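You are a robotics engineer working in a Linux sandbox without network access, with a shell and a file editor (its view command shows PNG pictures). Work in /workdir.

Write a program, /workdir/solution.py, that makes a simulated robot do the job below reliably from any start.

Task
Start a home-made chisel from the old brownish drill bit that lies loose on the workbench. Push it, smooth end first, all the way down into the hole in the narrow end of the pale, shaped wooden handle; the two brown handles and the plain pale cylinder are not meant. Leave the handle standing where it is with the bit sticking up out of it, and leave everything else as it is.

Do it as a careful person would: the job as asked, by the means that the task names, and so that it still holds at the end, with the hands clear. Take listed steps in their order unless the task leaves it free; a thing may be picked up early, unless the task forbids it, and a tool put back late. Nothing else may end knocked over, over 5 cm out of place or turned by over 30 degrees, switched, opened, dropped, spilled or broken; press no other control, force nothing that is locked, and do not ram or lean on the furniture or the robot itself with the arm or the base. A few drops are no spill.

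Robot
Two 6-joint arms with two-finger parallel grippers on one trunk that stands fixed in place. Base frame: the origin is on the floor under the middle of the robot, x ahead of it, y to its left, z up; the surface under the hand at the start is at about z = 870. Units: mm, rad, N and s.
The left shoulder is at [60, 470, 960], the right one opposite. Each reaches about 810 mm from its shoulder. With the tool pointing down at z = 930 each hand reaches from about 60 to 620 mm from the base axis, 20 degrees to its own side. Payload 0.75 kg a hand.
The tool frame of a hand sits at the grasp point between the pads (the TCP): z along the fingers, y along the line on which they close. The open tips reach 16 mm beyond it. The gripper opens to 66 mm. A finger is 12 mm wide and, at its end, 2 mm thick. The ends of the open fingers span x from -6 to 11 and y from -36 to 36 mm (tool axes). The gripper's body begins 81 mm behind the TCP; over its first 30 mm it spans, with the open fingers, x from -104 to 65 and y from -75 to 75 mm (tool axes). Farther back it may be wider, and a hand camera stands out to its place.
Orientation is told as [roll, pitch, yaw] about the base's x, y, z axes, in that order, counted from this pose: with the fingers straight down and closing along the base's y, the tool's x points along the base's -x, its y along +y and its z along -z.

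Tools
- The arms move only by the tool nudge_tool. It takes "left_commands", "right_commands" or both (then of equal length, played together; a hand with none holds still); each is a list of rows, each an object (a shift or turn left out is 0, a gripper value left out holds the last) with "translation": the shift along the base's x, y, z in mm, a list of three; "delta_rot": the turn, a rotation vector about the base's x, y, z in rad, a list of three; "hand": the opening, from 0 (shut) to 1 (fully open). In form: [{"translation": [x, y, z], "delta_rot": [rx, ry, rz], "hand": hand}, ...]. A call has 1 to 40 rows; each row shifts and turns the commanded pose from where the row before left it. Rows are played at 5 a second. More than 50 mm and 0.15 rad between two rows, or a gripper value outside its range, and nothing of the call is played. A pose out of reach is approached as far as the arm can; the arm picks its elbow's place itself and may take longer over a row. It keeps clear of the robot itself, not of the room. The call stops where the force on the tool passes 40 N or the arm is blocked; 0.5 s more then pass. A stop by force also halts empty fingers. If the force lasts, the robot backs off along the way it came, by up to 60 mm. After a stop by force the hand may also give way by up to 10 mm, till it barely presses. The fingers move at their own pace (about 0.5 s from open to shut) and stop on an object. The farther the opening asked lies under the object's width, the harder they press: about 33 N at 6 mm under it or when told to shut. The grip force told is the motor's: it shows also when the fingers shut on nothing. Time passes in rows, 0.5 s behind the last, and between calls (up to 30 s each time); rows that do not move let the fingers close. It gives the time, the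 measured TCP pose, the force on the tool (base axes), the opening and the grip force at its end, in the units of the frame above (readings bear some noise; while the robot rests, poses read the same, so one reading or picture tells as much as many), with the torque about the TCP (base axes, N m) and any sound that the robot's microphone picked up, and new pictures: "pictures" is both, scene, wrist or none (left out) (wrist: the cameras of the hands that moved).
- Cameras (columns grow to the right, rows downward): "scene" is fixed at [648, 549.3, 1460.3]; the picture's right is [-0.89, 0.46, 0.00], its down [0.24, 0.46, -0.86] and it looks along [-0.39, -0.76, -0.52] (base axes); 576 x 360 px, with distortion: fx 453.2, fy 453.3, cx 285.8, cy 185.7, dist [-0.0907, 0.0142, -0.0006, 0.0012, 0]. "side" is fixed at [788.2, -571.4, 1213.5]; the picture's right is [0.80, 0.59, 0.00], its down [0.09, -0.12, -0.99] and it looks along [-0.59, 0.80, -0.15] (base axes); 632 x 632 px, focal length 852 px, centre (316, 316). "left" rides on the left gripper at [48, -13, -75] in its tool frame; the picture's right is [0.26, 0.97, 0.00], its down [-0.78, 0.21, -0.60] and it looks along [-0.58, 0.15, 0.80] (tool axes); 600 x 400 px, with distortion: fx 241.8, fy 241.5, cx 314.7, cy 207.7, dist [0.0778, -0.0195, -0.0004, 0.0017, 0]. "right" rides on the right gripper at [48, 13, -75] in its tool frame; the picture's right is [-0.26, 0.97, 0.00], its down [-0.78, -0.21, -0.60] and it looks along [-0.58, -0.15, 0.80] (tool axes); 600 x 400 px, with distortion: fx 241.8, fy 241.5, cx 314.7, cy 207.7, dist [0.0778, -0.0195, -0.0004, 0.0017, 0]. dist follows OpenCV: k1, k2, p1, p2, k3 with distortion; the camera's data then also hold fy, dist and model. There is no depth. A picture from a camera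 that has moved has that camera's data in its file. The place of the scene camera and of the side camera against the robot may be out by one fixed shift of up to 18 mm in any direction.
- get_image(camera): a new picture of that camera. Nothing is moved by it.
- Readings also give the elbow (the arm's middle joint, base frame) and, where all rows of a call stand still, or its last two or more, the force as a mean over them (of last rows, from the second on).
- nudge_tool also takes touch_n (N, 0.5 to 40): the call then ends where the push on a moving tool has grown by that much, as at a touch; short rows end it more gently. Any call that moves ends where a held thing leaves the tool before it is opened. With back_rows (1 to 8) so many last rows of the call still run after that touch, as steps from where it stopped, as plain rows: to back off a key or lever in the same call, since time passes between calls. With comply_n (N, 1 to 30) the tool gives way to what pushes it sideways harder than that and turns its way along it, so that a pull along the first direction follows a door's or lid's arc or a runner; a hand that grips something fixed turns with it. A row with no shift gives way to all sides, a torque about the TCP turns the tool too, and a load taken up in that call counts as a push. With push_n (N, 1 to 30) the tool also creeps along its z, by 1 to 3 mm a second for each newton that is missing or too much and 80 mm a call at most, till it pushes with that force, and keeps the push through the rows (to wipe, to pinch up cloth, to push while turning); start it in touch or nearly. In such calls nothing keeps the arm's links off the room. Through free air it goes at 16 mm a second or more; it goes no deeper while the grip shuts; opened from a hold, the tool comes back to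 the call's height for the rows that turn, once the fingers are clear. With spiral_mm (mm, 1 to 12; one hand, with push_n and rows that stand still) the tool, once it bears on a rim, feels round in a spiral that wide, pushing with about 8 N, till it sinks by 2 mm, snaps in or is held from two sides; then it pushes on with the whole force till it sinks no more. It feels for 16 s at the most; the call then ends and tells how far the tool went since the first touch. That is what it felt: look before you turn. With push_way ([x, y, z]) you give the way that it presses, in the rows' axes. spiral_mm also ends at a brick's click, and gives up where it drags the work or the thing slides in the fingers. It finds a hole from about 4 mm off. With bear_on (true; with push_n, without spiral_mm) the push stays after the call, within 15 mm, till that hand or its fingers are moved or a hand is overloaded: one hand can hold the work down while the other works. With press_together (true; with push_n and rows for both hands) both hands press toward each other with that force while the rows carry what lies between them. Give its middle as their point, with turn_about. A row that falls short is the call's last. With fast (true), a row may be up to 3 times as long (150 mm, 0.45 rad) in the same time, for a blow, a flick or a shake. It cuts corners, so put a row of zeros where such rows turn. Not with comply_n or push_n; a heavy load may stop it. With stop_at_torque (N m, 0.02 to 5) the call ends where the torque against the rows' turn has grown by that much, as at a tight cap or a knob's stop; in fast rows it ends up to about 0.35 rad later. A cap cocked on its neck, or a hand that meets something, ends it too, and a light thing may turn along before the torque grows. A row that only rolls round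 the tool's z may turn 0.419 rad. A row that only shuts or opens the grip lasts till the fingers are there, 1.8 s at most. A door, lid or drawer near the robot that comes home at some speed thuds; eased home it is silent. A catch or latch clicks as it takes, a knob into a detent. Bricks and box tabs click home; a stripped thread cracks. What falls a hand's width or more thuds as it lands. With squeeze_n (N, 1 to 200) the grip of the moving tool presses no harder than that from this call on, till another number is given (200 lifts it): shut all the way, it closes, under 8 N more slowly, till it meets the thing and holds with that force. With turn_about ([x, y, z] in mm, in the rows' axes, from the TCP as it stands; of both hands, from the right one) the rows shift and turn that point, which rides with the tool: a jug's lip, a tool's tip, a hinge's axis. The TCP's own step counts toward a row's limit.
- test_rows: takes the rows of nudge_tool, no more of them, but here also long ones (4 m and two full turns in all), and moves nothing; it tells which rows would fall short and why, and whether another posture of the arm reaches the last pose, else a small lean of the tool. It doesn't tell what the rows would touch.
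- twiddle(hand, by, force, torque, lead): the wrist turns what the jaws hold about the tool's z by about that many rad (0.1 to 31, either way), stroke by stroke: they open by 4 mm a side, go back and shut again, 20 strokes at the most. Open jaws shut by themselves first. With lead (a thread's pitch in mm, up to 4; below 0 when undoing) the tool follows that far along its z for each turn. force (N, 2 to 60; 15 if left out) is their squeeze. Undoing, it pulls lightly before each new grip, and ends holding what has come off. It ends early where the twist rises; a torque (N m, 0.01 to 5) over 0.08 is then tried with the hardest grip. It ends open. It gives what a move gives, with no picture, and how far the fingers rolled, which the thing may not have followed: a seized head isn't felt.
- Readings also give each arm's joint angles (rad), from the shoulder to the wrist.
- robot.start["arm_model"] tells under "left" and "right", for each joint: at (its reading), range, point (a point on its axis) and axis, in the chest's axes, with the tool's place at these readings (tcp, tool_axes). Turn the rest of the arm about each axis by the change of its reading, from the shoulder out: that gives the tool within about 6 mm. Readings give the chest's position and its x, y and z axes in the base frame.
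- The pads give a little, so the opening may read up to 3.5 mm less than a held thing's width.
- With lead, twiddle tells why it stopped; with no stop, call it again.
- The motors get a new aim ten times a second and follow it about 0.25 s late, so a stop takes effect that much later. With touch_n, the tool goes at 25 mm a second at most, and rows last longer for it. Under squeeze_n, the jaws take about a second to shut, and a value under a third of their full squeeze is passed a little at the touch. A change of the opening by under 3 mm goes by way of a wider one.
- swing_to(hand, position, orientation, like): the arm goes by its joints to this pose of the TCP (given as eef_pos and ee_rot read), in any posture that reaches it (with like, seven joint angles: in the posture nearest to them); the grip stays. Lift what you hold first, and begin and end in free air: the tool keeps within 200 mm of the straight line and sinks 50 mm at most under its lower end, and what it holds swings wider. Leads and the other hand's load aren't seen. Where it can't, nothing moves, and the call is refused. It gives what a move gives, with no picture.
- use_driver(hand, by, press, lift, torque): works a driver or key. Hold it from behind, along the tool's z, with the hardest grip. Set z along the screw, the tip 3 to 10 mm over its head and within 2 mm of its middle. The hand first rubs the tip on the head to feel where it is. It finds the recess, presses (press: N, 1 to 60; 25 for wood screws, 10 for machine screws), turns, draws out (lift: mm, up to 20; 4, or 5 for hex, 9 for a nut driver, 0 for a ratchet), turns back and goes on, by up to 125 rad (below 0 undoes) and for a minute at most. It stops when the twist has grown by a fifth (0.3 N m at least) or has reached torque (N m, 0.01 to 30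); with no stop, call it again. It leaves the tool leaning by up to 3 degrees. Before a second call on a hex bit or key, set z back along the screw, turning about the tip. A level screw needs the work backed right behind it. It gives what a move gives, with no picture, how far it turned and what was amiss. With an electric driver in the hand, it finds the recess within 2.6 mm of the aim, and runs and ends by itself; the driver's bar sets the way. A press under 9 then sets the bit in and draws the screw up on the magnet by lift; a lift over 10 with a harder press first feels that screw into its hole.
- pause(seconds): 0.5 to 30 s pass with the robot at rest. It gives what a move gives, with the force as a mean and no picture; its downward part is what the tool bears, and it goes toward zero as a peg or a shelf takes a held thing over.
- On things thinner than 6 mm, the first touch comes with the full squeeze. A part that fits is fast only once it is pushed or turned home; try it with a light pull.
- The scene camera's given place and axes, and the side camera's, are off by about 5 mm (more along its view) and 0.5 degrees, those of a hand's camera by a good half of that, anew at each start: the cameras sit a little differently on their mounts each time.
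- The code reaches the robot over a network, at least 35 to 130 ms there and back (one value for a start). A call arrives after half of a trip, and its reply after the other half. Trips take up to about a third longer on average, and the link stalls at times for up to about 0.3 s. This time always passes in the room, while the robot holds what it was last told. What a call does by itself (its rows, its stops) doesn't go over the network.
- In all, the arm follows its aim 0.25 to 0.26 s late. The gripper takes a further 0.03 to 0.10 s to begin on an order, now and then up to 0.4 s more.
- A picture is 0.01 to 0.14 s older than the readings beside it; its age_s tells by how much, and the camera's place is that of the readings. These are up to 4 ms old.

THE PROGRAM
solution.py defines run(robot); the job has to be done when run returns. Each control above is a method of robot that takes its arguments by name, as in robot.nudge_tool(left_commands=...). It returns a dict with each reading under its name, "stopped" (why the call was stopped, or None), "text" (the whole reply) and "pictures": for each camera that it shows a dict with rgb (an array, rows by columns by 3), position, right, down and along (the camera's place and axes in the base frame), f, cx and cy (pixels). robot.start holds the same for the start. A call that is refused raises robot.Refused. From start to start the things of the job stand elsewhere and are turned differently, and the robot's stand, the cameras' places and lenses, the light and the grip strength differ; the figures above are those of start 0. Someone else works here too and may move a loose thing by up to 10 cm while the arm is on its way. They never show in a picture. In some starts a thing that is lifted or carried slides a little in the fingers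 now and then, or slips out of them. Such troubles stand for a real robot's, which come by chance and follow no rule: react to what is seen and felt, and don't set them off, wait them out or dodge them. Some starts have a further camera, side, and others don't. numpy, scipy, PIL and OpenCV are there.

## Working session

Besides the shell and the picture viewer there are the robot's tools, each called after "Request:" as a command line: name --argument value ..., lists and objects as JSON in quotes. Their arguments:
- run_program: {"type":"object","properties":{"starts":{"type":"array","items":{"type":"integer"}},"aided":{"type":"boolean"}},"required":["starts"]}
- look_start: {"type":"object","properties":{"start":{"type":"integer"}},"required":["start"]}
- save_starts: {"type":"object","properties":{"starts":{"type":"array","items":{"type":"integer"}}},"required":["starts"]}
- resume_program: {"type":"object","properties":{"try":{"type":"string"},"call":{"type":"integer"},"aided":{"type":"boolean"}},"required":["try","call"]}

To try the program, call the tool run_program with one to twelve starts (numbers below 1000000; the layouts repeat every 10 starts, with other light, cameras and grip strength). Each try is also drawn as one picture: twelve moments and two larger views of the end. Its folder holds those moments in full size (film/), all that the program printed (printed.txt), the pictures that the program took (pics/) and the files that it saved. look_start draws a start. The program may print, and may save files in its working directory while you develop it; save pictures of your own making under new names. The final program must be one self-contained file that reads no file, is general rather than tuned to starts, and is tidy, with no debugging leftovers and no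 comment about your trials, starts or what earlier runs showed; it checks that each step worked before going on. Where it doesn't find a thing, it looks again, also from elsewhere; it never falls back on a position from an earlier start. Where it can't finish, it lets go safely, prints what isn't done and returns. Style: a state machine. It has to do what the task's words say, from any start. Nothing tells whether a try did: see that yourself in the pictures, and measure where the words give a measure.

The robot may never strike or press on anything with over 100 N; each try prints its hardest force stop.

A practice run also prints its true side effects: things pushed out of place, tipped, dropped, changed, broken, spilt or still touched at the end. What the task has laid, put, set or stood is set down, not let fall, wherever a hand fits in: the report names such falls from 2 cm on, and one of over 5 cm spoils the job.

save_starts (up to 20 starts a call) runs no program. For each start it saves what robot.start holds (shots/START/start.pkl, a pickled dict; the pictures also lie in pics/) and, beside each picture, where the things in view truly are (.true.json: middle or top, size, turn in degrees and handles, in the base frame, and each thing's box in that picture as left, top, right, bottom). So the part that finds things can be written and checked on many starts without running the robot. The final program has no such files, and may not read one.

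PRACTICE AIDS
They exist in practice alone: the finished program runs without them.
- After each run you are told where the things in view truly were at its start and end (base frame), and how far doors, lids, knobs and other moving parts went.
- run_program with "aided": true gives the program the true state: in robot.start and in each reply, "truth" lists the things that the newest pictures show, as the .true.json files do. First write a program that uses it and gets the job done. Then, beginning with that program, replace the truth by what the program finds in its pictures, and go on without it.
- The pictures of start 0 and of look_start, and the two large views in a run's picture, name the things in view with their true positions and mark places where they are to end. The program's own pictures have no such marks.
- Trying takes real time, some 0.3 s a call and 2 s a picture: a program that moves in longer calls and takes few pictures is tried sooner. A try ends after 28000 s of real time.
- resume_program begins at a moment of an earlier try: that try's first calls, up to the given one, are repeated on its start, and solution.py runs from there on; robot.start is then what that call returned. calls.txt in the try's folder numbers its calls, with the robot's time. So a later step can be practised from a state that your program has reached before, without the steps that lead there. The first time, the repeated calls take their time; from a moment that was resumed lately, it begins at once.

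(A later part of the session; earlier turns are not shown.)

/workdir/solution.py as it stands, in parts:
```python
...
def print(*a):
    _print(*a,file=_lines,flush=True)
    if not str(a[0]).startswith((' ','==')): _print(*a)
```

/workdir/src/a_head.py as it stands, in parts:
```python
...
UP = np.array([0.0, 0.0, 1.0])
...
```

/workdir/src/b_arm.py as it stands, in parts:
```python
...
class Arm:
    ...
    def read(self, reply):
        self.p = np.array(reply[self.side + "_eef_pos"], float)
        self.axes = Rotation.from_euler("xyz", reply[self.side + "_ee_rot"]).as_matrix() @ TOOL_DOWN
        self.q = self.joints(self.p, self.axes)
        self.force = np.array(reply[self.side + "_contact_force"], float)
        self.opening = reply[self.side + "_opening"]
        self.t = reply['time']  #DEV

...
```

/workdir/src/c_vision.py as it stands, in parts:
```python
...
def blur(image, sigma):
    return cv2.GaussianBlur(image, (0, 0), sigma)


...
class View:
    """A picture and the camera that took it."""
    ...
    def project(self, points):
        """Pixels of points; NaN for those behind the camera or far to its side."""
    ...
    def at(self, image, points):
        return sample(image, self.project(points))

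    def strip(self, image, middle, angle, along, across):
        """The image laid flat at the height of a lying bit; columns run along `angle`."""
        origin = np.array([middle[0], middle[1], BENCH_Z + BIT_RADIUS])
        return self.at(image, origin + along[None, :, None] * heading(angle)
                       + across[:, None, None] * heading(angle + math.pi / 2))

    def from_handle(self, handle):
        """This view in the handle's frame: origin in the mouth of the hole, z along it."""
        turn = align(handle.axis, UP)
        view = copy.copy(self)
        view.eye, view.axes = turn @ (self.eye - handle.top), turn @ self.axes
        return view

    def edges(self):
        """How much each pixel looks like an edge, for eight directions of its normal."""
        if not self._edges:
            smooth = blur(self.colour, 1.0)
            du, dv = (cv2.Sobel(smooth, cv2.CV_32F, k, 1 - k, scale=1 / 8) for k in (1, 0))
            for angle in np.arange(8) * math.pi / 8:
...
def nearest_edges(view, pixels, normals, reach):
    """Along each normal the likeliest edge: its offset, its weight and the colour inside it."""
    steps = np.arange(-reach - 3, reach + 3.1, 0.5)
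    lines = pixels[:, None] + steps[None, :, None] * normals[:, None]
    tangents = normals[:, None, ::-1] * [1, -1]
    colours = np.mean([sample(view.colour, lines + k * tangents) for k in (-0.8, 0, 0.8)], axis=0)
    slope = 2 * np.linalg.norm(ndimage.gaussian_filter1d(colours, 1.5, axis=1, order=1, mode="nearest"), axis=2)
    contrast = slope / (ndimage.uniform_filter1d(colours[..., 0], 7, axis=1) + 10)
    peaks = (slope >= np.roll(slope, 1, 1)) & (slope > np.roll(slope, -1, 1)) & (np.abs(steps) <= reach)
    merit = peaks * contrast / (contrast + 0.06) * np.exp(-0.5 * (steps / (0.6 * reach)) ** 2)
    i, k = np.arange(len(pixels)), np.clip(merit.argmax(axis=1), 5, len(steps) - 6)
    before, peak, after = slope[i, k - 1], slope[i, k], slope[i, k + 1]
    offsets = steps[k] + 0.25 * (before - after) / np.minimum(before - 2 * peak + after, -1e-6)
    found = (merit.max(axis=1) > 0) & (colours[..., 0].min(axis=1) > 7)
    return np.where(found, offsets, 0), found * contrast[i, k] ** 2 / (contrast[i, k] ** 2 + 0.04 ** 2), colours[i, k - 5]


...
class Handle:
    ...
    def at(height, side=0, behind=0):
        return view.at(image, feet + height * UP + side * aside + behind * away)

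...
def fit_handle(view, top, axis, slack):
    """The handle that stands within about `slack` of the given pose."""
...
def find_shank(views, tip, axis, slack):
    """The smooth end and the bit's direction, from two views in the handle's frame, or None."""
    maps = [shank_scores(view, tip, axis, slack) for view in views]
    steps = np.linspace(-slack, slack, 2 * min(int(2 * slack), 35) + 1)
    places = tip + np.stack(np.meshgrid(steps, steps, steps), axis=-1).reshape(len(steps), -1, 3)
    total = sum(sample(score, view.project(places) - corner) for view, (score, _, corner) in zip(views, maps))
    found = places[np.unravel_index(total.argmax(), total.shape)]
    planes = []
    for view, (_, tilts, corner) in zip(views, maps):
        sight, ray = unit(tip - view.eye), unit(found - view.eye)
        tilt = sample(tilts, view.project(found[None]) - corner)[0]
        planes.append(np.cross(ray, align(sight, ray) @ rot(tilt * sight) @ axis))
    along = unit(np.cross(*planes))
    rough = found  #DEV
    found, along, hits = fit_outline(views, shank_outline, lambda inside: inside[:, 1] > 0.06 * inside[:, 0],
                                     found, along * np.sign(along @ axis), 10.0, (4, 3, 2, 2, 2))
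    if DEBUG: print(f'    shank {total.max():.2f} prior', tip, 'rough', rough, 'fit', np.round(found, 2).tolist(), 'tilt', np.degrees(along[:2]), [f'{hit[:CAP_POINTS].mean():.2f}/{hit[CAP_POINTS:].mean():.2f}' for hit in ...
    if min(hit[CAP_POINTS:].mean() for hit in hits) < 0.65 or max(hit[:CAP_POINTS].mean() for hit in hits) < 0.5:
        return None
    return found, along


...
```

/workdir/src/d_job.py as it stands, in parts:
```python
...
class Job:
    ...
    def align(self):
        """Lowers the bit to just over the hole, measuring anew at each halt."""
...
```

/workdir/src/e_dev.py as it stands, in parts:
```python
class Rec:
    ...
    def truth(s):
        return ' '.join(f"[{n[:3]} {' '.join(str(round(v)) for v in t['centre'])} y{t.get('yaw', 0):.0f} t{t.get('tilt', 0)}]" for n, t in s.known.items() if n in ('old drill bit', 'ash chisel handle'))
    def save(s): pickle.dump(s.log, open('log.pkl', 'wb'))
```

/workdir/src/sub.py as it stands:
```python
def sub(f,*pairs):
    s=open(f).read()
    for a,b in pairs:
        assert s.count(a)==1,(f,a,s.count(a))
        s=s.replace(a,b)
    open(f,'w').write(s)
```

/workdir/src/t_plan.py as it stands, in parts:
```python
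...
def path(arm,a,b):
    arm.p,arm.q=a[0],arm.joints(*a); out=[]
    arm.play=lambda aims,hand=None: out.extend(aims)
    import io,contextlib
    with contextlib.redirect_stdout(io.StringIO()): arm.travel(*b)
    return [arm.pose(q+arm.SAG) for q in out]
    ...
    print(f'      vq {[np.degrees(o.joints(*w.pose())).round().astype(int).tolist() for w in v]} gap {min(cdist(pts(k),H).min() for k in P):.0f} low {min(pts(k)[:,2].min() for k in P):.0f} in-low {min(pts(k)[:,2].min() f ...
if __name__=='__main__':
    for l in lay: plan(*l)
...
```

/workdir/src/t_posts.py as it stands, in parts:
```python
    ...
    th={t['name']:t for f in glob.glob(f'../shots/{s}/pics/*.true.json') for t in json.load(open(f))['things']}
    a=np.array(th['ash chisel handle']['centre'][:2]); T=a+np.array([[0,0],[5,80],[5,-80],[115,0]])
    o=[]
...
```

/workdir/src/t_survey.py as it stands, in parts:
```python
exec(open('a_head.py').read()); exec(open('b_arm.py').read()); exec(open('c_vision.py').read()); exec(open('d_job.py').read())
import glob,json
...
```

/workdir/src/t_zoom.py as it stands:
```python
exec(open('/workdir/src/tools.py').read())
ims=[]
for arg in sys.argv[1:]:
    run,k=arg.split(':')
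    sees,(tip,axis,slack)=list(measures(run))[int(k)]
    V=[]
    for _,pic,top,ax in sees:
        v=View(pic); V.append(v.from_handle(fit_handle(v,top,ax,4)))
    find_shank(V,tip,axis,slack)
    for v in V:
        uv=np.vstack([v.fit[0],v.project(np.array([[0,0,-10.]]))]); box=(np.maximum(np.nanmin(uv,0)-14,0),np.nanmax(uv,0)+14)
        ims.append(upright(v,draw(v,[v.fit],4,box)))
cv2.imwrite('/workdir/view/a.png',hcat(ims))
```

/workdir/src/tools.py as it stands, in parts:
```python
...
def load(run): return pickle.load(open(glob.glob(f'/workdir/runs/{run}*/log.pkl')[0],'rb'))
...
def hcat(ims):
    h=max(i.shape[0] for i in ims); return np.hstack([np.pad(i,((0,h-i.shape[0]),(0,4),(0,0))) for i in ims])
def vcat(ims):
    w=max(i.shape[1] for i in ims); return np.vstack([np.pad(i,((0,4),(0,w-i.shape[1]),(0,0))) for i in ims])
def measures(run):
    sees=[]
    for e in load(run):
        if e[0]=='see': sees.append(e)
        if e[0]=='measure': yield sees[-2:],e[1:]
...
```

View /workdir/view/a.png

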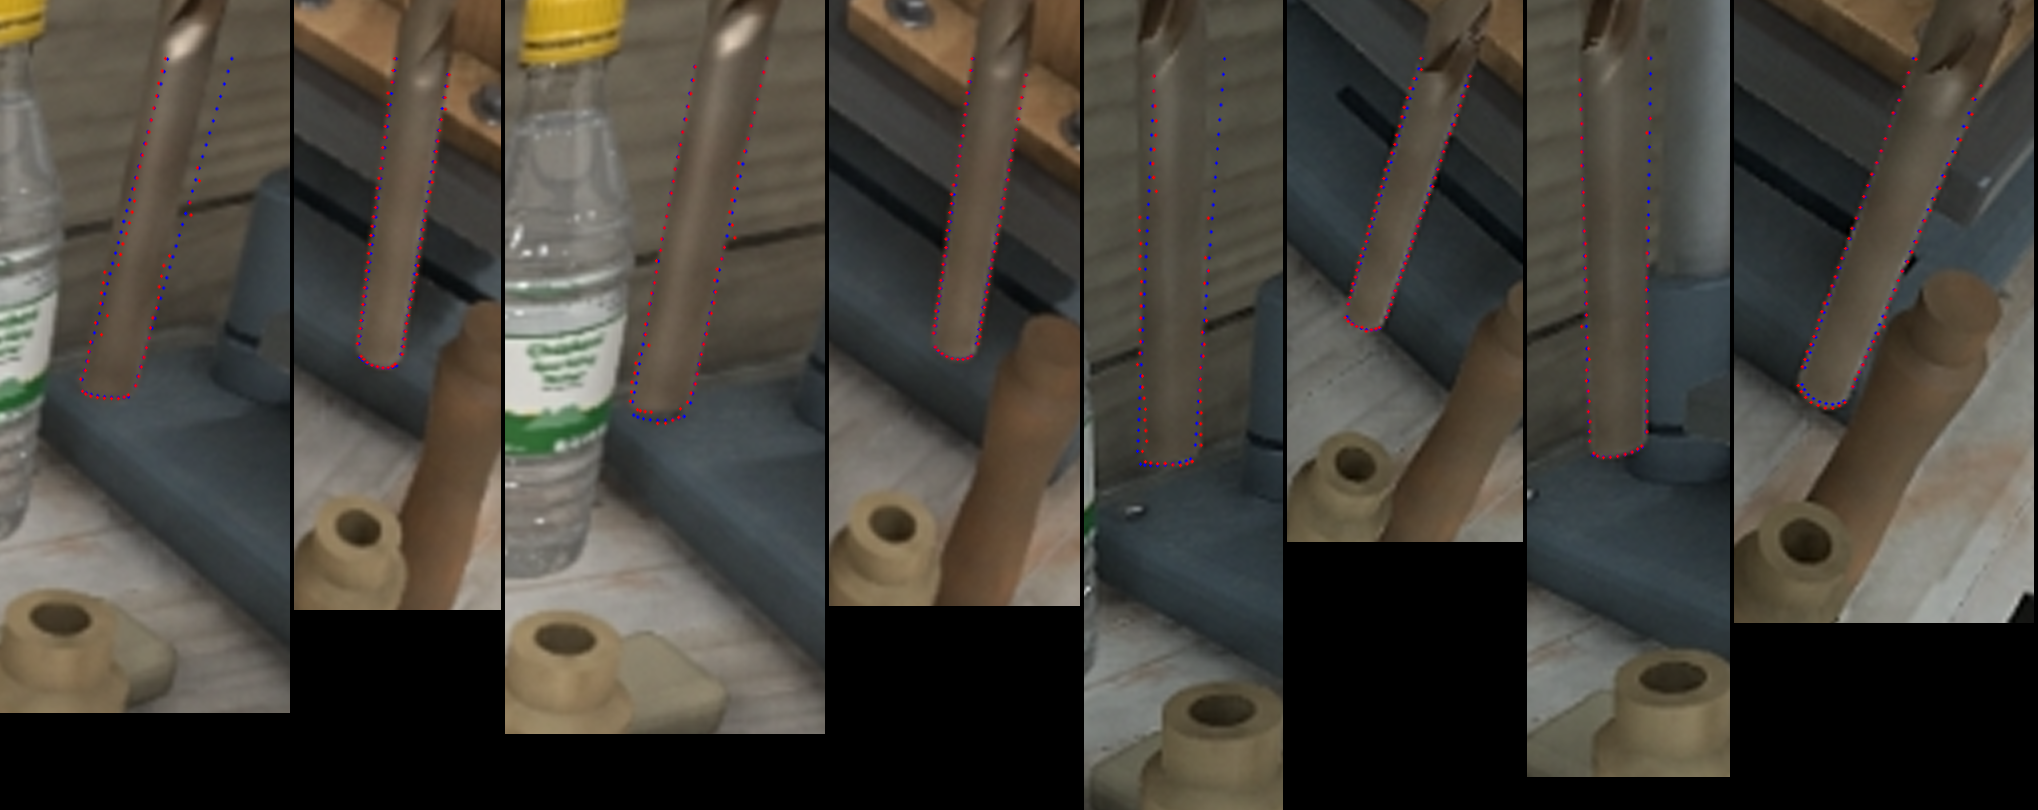

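```bash
cd /workdir/src; cat > /tmp/c.py <<'E'
exec(open('/workdir/src/tools.py').read())
DEBUG=False
ims=[]
for arg in '015_start2:0 015_start2:2 015_start6:0 015_start6:1 015_start4:0'.split():
    run,k=arg.split(':')
    sees,(tip,axis,slack)=list(measures(run))[int(k)]
    _,pic,top,ax=sees[0]
    v=View(pic); v=v.from_handle(fit_handle(v,top,ax,4))
    uv=v.project(np.array([[0,0,-10.],[0,0,105]])); lo=np.maximum(uv.min(0)-[5,40],0).astype(int); hi=(uv.max(0)+[5,40]).astype(int)
    lg=blur(v.log,0.7)-v.bench
    ch=[np.clip((lg[...,0]+2)*110,0,255),np.clip(lg[...,1]*900+60,0,255),np.clip(lg[...,2]*700+90,0,255)]
    ims.append(vcat([cv2.cvtColor(cv2.resize(c[lo[1]:hi[1],lo[0]:hi[0]].astype(np.uint8),None,fx=1.7,fy=1.7),cv2.COLOR_GRAY2BGR) for c in ch]))
cv2.imwrite('/workdir/view/a.png',hcat(ims))
E
python3 /tmp/c.py
```

```text
(no output)
```

View /workdir/view/a.png

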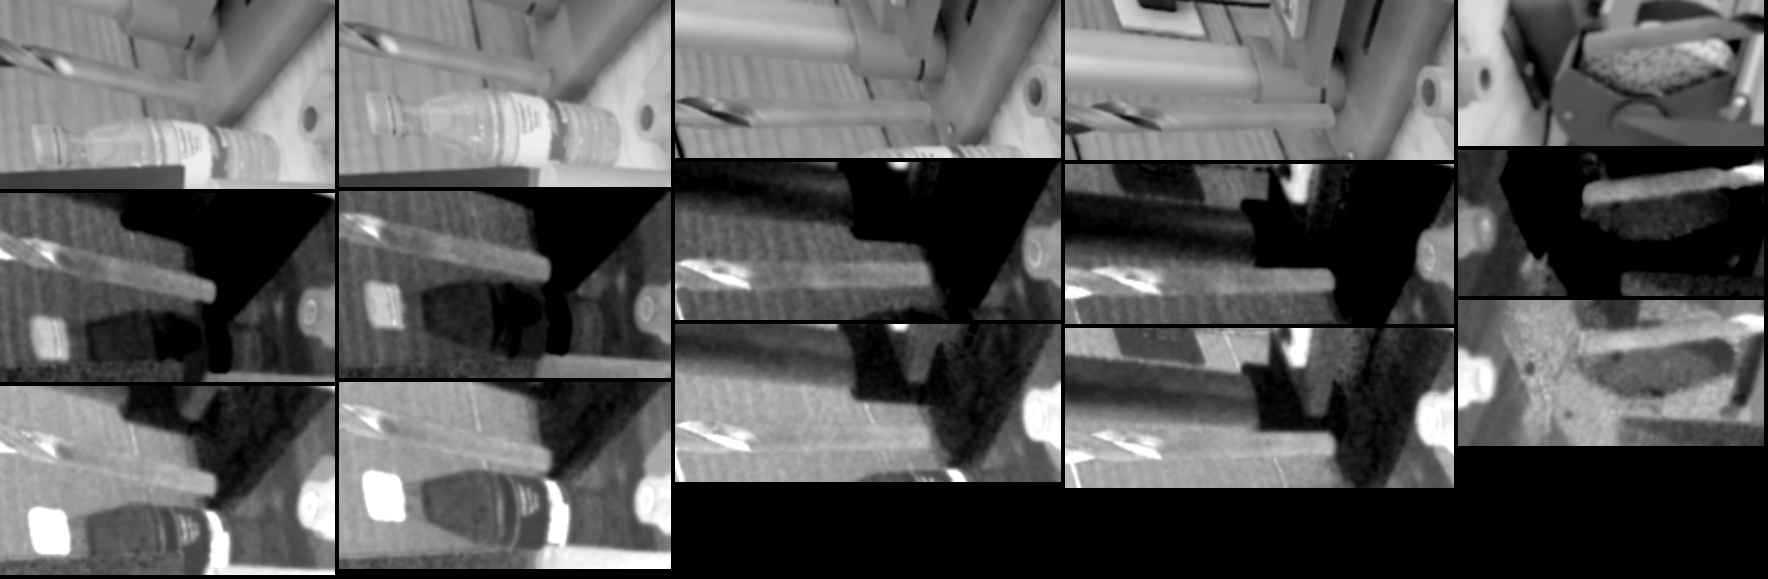

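```bash
cd /workdir/src; cat > t_all.py <<'E'
exec(open('/workdir/src/tools.py').read())
import io,contextlib,re
def truths(run):
    L=load(run); known={}; sees=[]
    for e in L:
        if e[0]=='see': sees.append(e)
        elif e[0]=='measure': yield sees[-2:],e[1:],dict(known)
        elif len(e)==3 and isinstance(e[2],dict):
            for t in e[2].get('truth',[]): known[t['name']]=t
def cases(pats):
    for pat in pats:
        for d in sorted(glob.glob(f'/workdir/runs/{pat}*')):
            run=d.split('/')[-1]
            for k,(sees,(tip,axis,slack),tr) in enumerate(truths(run)):
                f=f'/tmp/case_{run}_{k}.pkl'
                if not os.path.exists(f):
                    pickle.dump(([(s[1],s[2],s[3]) for s in sees],tip,axis,slack,tr),open(f,'wb'))
                yield run,k,pickle.load(open(f,'rb'))
if __name__=='__main__':
  for run,k,(sees,tip,axis,slack,tr) in cases(sys.argv[1:]):
    V=[View(pic).from_handle(Handle(top,ax,1,1,1,None)) for pic,top,ax in sees]
    o=io.StringIO()
    with contextlib.redirect_stdout(o): r=find_shank(V,tip,axis,slack)
    t=''
    if 'old drill bit' in tr:
        b=tr['old drill bit']; a=np.array(tr['ash chisel handle']['centre'])+[0,0,70]
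        y,ti=math.radians(b['yaw']),math.radians(b['tilt']); d=np.array([math.cos(y)*math.cos(ti),math.sin(y)*math.cos(ti),-math.sin(ti)])
        t=f"true {np.array(b['centre'])+57*d-a} {-np.degrees(d[:2])}"
    s=o.getvalue().strip()
    print(run[1:],k,s[6:10],'p',tip.round().astype(int),s[s.index('fit'):].replace("'",''),t,'' if r else 'NONE')
E
python3 t_all.py 014 015 > /tmp/before.txt
python3 - <<'E'
from sub import sub
sub('c_vision.py',
('''        """This view in the handle's frame: origin in the mouth of the hole, z along it."""
        turn = align(handle.axis, UP)
        view = copy.copy(self)
        view.eye, view.axes = turn @ (self.eye - handle.top), turn @ self.axes
''','''        """This view in the handle's frame: origin in the mouth of the hole, z along it.

        Its colours bring out the shank, which is redder than any plain wood behind it.
        """
        turn = align(handle.axis, UP)
        view = copy.copy(self)
        view.eye, view.axes = turn @ (self.eye - handle.top), turn @ self.axes
        brightness, redness, yellowness = np.moveaxis(self.colour, -1, 0)
        view.colour = np.dstack([brightness, 4 * redness - 6 * (self.bench[1] + 0.11) * brightness, yellowness])
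        view._edges = []
'''),
("lambda inside: inside[:, 1] > 0.06 * inside[:, 0]","lambda inside: inside[:, 1] > -0.5 * inside[:, 0]"),
("for k in (-0.8, 0, 0.8)]","for k in np.linspace(-1.6, 1.6, 5)]"))
E
python3 t_all.py 014 015 > /tmp/after.txt; paste -d'\n' <(sed 's/true.*//' /tmp/before.txt | sed 's/.*fit/                       old/') /tmp/after.txt | cut -c1-150
```

```text
                       old [10.28, 11.81, 37.49] tilt [ 3.3 -0.5] [1.00/0.97, 1.00/0.98] 
14_start0 0 2.02 p [ 0 -1 46] fit [10.34, 11.89, 38.03] tilt [ 3.3 -0.7] [0.67/0.95, 1.00/0.98] true [10.1 10.6 38.1] [ 2.9 -0.6] 
                       old [0.58, 0.22, 11.76] tilt [-0.8 -1.5] [0.11/1.00, 1.00/1.00] 
14_start0 1 1.81 p [ 0  0 14] fit [0.57, 0.25, 11.85] tilt [-0.8 -1.7] [0.11/1.00, 1.00/0.97] true [-1. -2. 12.] [-0. -0.] 
                       old [-0.17, -0.29, -0.89] tilt [1.3 2. ] [1.00/0.95, 1.00/0.95] 
14_start0 2 1.70 p [0 0 2] fit [-0.13, -0.25, -0.88] tilt [1.3 2. ] [1.00/0.94, 1.00/0.98] true [0. 0. 5.] [0. 0.] 
                       old [0.27, -0.22, -1.08] tilt [0.5 1. ] [1.00/0.95, 1.00/0.95] 
14_start0 3 1.71 p [ 0  0 -1] fit [0.05, -0.36, -0.85] tilt [0.8 1.2] [1.00/0.95, 1.00/0.97] true [1. 1. 4.] [0. 0.] 
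                       old [-0.16, -0.63, 14.89] tilt [ 0.  -1.3] [1.00/1.00, 0.56/1.00] 
14_start0 4 1.87 p [ 0  0 10] fit [-0.15, -0.62, 14.93] tilt [ 0.  -1.2] [1.00/1.00, 0.44/1.00] true [-0.9 -1.6 19. ] [ 0.9 -0.4] 
                       old [-0.37, -0.28, -0.85] tilt [1.  1.2] [1.00/0.97, 1.00/0.95] 
14_start0 5 1.65 p [0 1 2] fit [0.14, 0.08, -1.17] tilt [0.1 0.5] [1.00/0.97, 1.00/0.94] true [0. 0. 0.] [0. 0.] 
                       old [4.74, -5.12, 41.83] tilt [ 3.9 -4.9] [1.00/0.79, 1.00/1.00] 
15_start2 0 1.64 p [-1  1 47] fit [4.78, -5.14, 41.85] tilt [ 3.8 -4.9] [1.00/1.00, 1.00/1.00] true [ 7.4 -7.2 43. ] [ 0.6 -0.8] 
                       old [3.37, -3.61, 40.07] tilt [  6.4 -10.5] [1.00/0.60, 1.00/0.97] 
15_start2 1 1.74 p [-1  1 43] fit [3.6, -4.23, 40.03] tilt [ 3.9 -4.4] [1.00/0.87, 1.00/0.98] true [ 6.7 -8.5 38. ] [ 1.3 -1.5] 
                       old [-1.01, -8.29, 45.66] tilt [-2.3 11.8] [0.56/0.37, 1.00/0.97] 
15_start2 2 1.66 p [ 0  0 48] fit [-0.81, -8.67, 44.8] tilt [ 5.2 -3.3] [0.89/0.98, 1.00/0.98] true [ 1.5 -9.4 45.1] [ 2.5 -1.6] 
                       old [3.16, -12.06, 42.43] tilt [ 4.3 -1.9] [1.00/1.00, 0.89/1.00] 
15_start2 3 1.65 p [-1 -1 48] fit [3.19, -11.81, 42.54] tilt [ 4.2 -2.2] [1.00/1.00, 0.89/0.98] true [  5.5 -11.3  44.1] [ 2.5 -1.7] 
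                       old [1.19, -2.47, 13.24] tilt [-0.3  0.5] [0.00/0.97, 1.00/1.00] 
15_start2 4 1.74 p [-1  0 15] fit [0.18, -1.17, 14.01] tilt [ 1.4 -1.8] [0.44/0.76, 0.89/1.00] true [ 1. -2. 14.] [ 0. -0.] 
                       old [-0.84, 0.73, -0.36] tilt [ 1.6 -2. ] [1.00/0.90, 1.00/0.82] 
15_start2 5 1.70 p [0 0 3] fit [-0.99, 0.88, 0.16] tilt [-2.   1.5] [1.00/0.94, 0.89/0.60] true [ 1. -1.  3.] [ 0. -0.] NONE
                       old [10.8, 29.92, 36.79] tilt [0.3 4. ] [1.00/0.74, 1.00/0.81] 
15_start4 0 1.97 p [ 2  0 44] fit [10.81, 30.18, 36.83] tilt [0.8 4.2] [0.78/0.97, 1.00/0.92] true [ 6.1 26.4 38. ] [ 1.9 -0.4] 
                       old [1.9, 0.68, 11.27] tilt [-4.  -7.8] [0.56/1.00, 1.00/0.79] 
15_start4 1 1.78 p [ 1  0 11] fit [2.12, 0.9, 11.35] tilt [-4.4 -7.8] [0.78/1.00, 1.00/0.84] true [-4.7 -9.5 12.1] [1.7 2.5] 
                       old [1.13, -3.64, 0.4] tilt [-0.1  0.6] [0.44/0.90, 0.44/0.94] 
15_start4 2 1.46 p [ 0  1 -1] fit [0.81, -3.75, 3.14] tilt [0.8 1.3] [0.44/0.81, 0.44/0.92] true [-2.7 -1.2  0. ] [ 0.7 -0.8] NONE
                       old [16.5, 16.04, 38.91] tilt [1.  6.4] [1.00/0.81, 1.00/1.00] 
15_start4 3 1.84 p [ 0  0 44] fit [16.49, 16.32, 38.75] tilt [0.9 5.5] [1.00/0.94, 1.00/1.00] true [15.4 16.8 36. ] [ 0.6 -0.8] 
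                       old [-1.39, -3.02, 15.14] tilt [0.3 0.2] [0.56/1.00, 1.00/0.74] 
15_start4 4 1.84 p [-1 -1 15] fit [-1.55, -3.04, 15.38] tilt [ 0.5 -0.3] [1.00/1.00, 1.00/0.76] true [-1. -4. 14.] [ 0. -0.] 
                       old [0.18, 0.03, -0.92] tilt [1.3 2.5] [1.00/0.81, 1.00/0.85] 
15_start4 5 1.84 p [1 0 2] fit [-0.14, -0.43, -0.49] tilt [1.7 3. ] [1.00/0.73, 1.00/0.85] true [ 0.7 -2.   1. ] [0.3 1. ] 
                       old [7.12, 6.71, 44.95] tilt [ 5.1 -5.8] [0.44/0.37, 1.00/0.98] 
15_start6 0 1.49 p [ 1  0 47] fit [7.7, 5.56, 44.64] tilt [ 2.4 -1.1] [1.00/0.73, 1.00/0.98] true [ 8.  7. 45.] [0. 0.] 
                       old [7.29, 6.23, 41.6] tilt [1.3 0.6] [1.00/0.77, 1.00/0.98] 
15_start6 1 1.59 p [ 1 -1 43] fit [7.35, 6.18, 41.57] tilt [1.2 0.7] [1.00/0.87, 1.00/0.92] true [ 8.  7. 39.] [0. 0.] 
                       old [10.52, 4.79, 42.87] tilt [ 1.7 -0.1] [1.00/0.85, 0.89/1.00] 
15_start6 2 1.53 p [ 1  0 48] fit [10.63, 4.8, 42.55] tilt [1.2 0.1] [0.89/0.89, 1.00/1.00] true [11.  6. 43.] [0. 0.] 
                       old [0.63, -1.85, 11.57] tilt [-2.2  2.5] [0.33/1.00, 1.00/0.97] 
15_start6 3 1.77 p [-1  0 15] fit [0.64, -1.86, 11.58] tilt [-2.   2.3] [0.33/1.00, 1.00/0.98] true [-2.5  1.8 12. ] [ 0.5 -0.8] 
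                       old [-0.54, 0.77, -0.7] tilt [ 1.3 -1.3] [1.00/0.94, 1.00/0.81] 
15_start6 4 1.67 p [0 0 6] fit [-0.54, 0.79, -0.63] tilt [ 1.3 -1.3] [1.00/0.94, 1.00/0.84] true [-0.7  0.7  5. ] [ 0.7 -0.7] 
                       old [15.75, -12.04, 44.87] tilt [-1.4  2.6] [1.00/1.00, 1.00/1.00] 
15_start9 0 1.96 p [-1  1 43] fit [15.84, -11.99, 44.89] tilt [-1.6  2.4] [1.00/1.00, 1.00/1.00] true [12.  -9.3 45. ] [ 1.  -1.7] 
                       old [-1.35, -2.66, 15.4] tilt [-0.5 -0.1] [1.00/1.00, 1.00/0.95] 
15_start9 1 1.74 p [ 1 -1 15] fit [-1.28, -2.62, 15.48] tilt [-0.7 -0.3] [1.00/1.00, 1.00/0.98] true [-1. -2. 15.] [-0.  0.] 
                       old [-0.47, 0.08, -0.79] tilt [0.7 1.3] [1.00/0.92, 0.89/0.97] 
15_start9 2 1.74 p [1 2 3] fit [-0.51, 0.09, -0.73] tilt [0.8 1.2] [1.00/0.92, 1.00/0.97] true [0. 1. 3.] [0. 0.] 
```

```bash
cd /workdir/src; python3 t_zoom.py 015_start4:1 015_start4:2 015_start6:3 015_start2:5 | cut -c1-170; python3 -c "
import cv2;a=cv2.imread('/workdir/view/a.png');print(a.shape);cv2.imwrite('/workdir/view/a.png',cv2.resize(a,None,fx=.85,fy=.85))"; grep "    see\|crept" ../runs/015_start4/trace.txt | head -9 | cut -c1-150
```

```text
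    shank 1.78 prior [ 0.9 -0.  11.4] rough [ 2.4  0.5 11.4] fit [2.23, 1.11, 11.23] tilt [-4.2 -7.8] ['0.78/1.00', '1.00/0.84']
    shank 1.46 prior [-0.   1.3 -1. ] rough [ 0.5 -3.2  2. ] fit [1.24, -3.34, -0.62] tilt [0.6 1.1] ['0.56/0.81', '0.56/0.90']
    shank 1.77 prior [-0.6 -0.1 14.9] rough [ 0.9 -1.6 11.9] fit [0.58, -1.75, 11.62] tilt [-2.   2.3] ['0.33/1.00', '1.00/1.00']
    shank 1.69 prior [ 0.  -0.4  2.7] rough [-0.5  0.1 -0.3] fit [-0.92, 0.85, 0.13] tilt [-2.5  2. ] ['1.00/0.94', '0.89/0.53']
(527, 1570, 3)
    see [548.7  12.  993.5] [5.  1.8] outline 0.91 rim 1.00 hole 0.38 tint 0.13 bright -0.48
    see [542.7  15.  992.8] [3.7 1.7] outline 0.87 rim 0.92 hole 0.31 tint 0.13 bright -0.62
    crept [0.6 0.1 0.6]
    see [542.7  15.2 992.7] [3.7 1.8] outline 0.84 rim 0.88 hole 0.27 tint 0.13 bright -0.67
    see [549.1  12.8 993.1] [5.1 1.9] outline 0.94 rim 1.00 hole 0.33 tint 0.13 bright -0.51
    crept [0.8 0.2 0.3]
    see [547.1  14.2 993.7] [4.3 2.6] outline 0.90 rim 0.54 hole 0.69 tint 0.13 bright -0.52
    see [541.   17.7 992.8] [3.  2.6] outline 0.88 rim 0.50 hole 0.81 tint 0.13 bright -0.67
    crept [-0.1  0.8  0.1]
```

View /workdir/view/a.png

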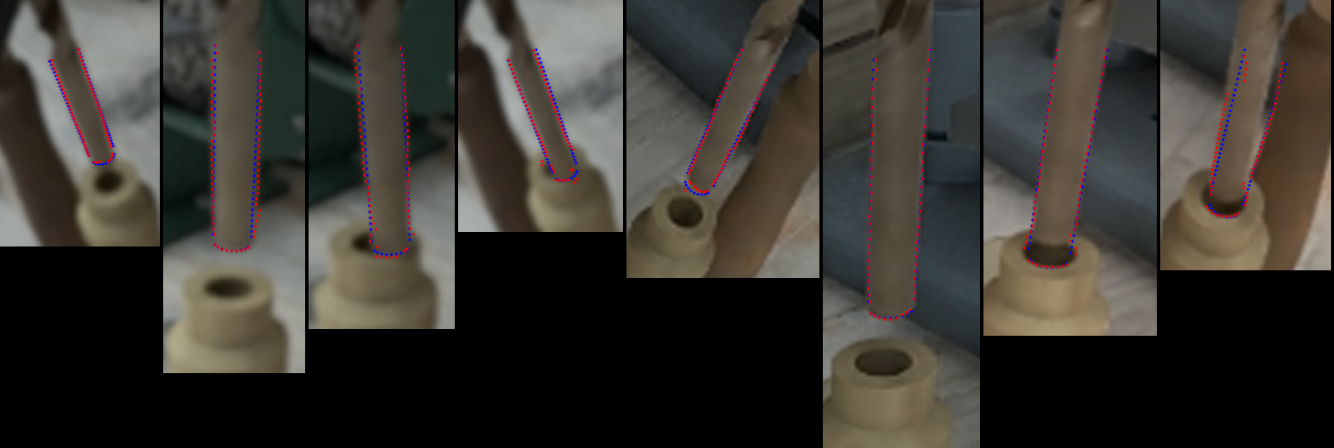

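```bash
cd /workdir/src; cat > /tmp/c.py <<'E'
exec(open('/workdir/src/t_all.py').read().split("if __name__")[0])
DEBUG=False
np.set_printoptions(precision=2)
for run,k,(sees,tip,axis,slack,tr) in cases(['014','015']):
    if k not in (1,3): continue
    V=[View(pic).from_handle(Handle(top,ax,1,1,1,None)) for pic,top,ax in sees]
    r=find_shank(V,tip,axis,slack)
    if not r: continue
    o=[]
    for v in V:
        c=v.at(v.log,r[0]+np.arange(3,45,2.)[:,None]*r[1])-v.bench
        ch=v.at(v.log,np.array([5,-80,0])-np.arange(20,100,5.)[:,None]*UP)-v.bench
        wa=v.at(v.log,np.array([5,80,0])-np.arange(20,100,5.)[:,None]*UP)-v.bench
        o.append(f'{np.median(c,0)} r{np.percentile(c[:,1],[10,90])} C{np.median(ch,0)} W{np.median(wa,0)}')
    print(run[4:],*o,sep=' | ')
E
python3 /tmp/c.py; grep -h crept ../runs/015*/trace.txt | awk '{$1="";printf "%s",$0}' | cut -c1-600
```

```text
start0 | [-0.71  0.12  0.16] r[0.11 0.14] C[-0.79  0.18  0.2 ] W[-1.28  0.24  0.21] | [-0.68  0.08  0.11] r[0.06 0.09] C[-0.68  0.1   0.13] W[-1.2   0.2   0.16]
start0 | [-0.71  0.13  0.16] r[0.12 0.14] C[-0.78  0.19  0.21] W[-1.28  0.23  0.21] | [-0.65  0.08  0.11] r[0.06 0.09] C[-0.68  0.1   0.13] W[-1.2   0.21  0.16]
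start2 | [-0.65  0.07  0.1 ] r[0.04 0.08] C[-0.71  0.17  0.22] W[-0.9   0.16  0.1 ] | [-0.67  0.1   0.14] r[0.08 0.11] C[-0.94  0.21  0.25] W[-1.02  0.18  0.12]
start2 | [-0.65  0.06  0.1 ] r[0.03 0.07] C[-0.71  0.17  0.21] W[-1.39  0.05  0.01] | [-0.67  0.1   0.13] r[0.08 0.11] C[-0.92  0.21  0.25] W[-1.04  0.17  0.1 ]
start4 | [-0.76  0.12  0.16] r[0.11 0.13] C[-0.78  0.16  0.2 ] W[-1.32  0.23  0.22] | [-0.63  0.1   0.13] r[0.08 0.12] C[-1.    0.05  0.06] W[-1.18  0.23  0.18]
start4 | [-0.8   0.1   0.13] r[0.07 0.11] C[-0.63  0.15  0.2 ] W[-1.24  0.23  0.19] | [-0.87  0.11  0.15] r[0.1  0.14] C[-0.78  0.19  0.21] W[-1.39  0.23  0.22]
start6 | [-0.62  0.07  0.1 ] r[0.05 0.09] C[-0.61  0.17  0.21] W[-0.95  0.19  0.13] | [-0.66  0.1   0.13] r[0.07 0.12] C[-0.74  0.18  0.22] W[-1.23  0.15  0.09]
start6 | [-0.66  0.11  0.15] r[0.09 0.13] C[-0.79  0.19  0.22] W[-0.86  0.18  0.12] | [-0.66  0.1   0.13] r[0.08 0.11] C[-0.68  0.17  0.22] W[-0.97  0.13  0.09]
start9 | [-0.76  0.11  0.16] r[0.1  0.13] C[-0.78  0.17  0.2 ] W[-1.38  0.23  0.23] | [-0.77  0.08  0.12] r[0.07 0.1 ] C[-0.71  0.12  0.19] W[-1.26  0.22  0.19]
 [1. 0.3 0.8] [ 0.4 -1. -0.7] [0.9 0.4 0.7] [0.5 1.2 1.4] [-0.6 -0.2 -2.1] [ 0.2 -0.5 -1.6] [0.6 0.1 0.6] [0.8 0.2 0.3] [-0.1 0.8 0.1] [ 0.3 0.4 -2.2] [-0.5 -0.1 -2.1] [ 0.2 0.1 -0.8] [0.7 0.4 0.6] [-0.2 -0.2 -0.5] [0.7 0.2 0.5] [-0.5 -0.3 -2.5] [ 0.2 -0.1 -1.7] [0.2 0.1 0. ] [ 0.9 -0. 0.9] [ 0.5 0.8 -2. ]
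```

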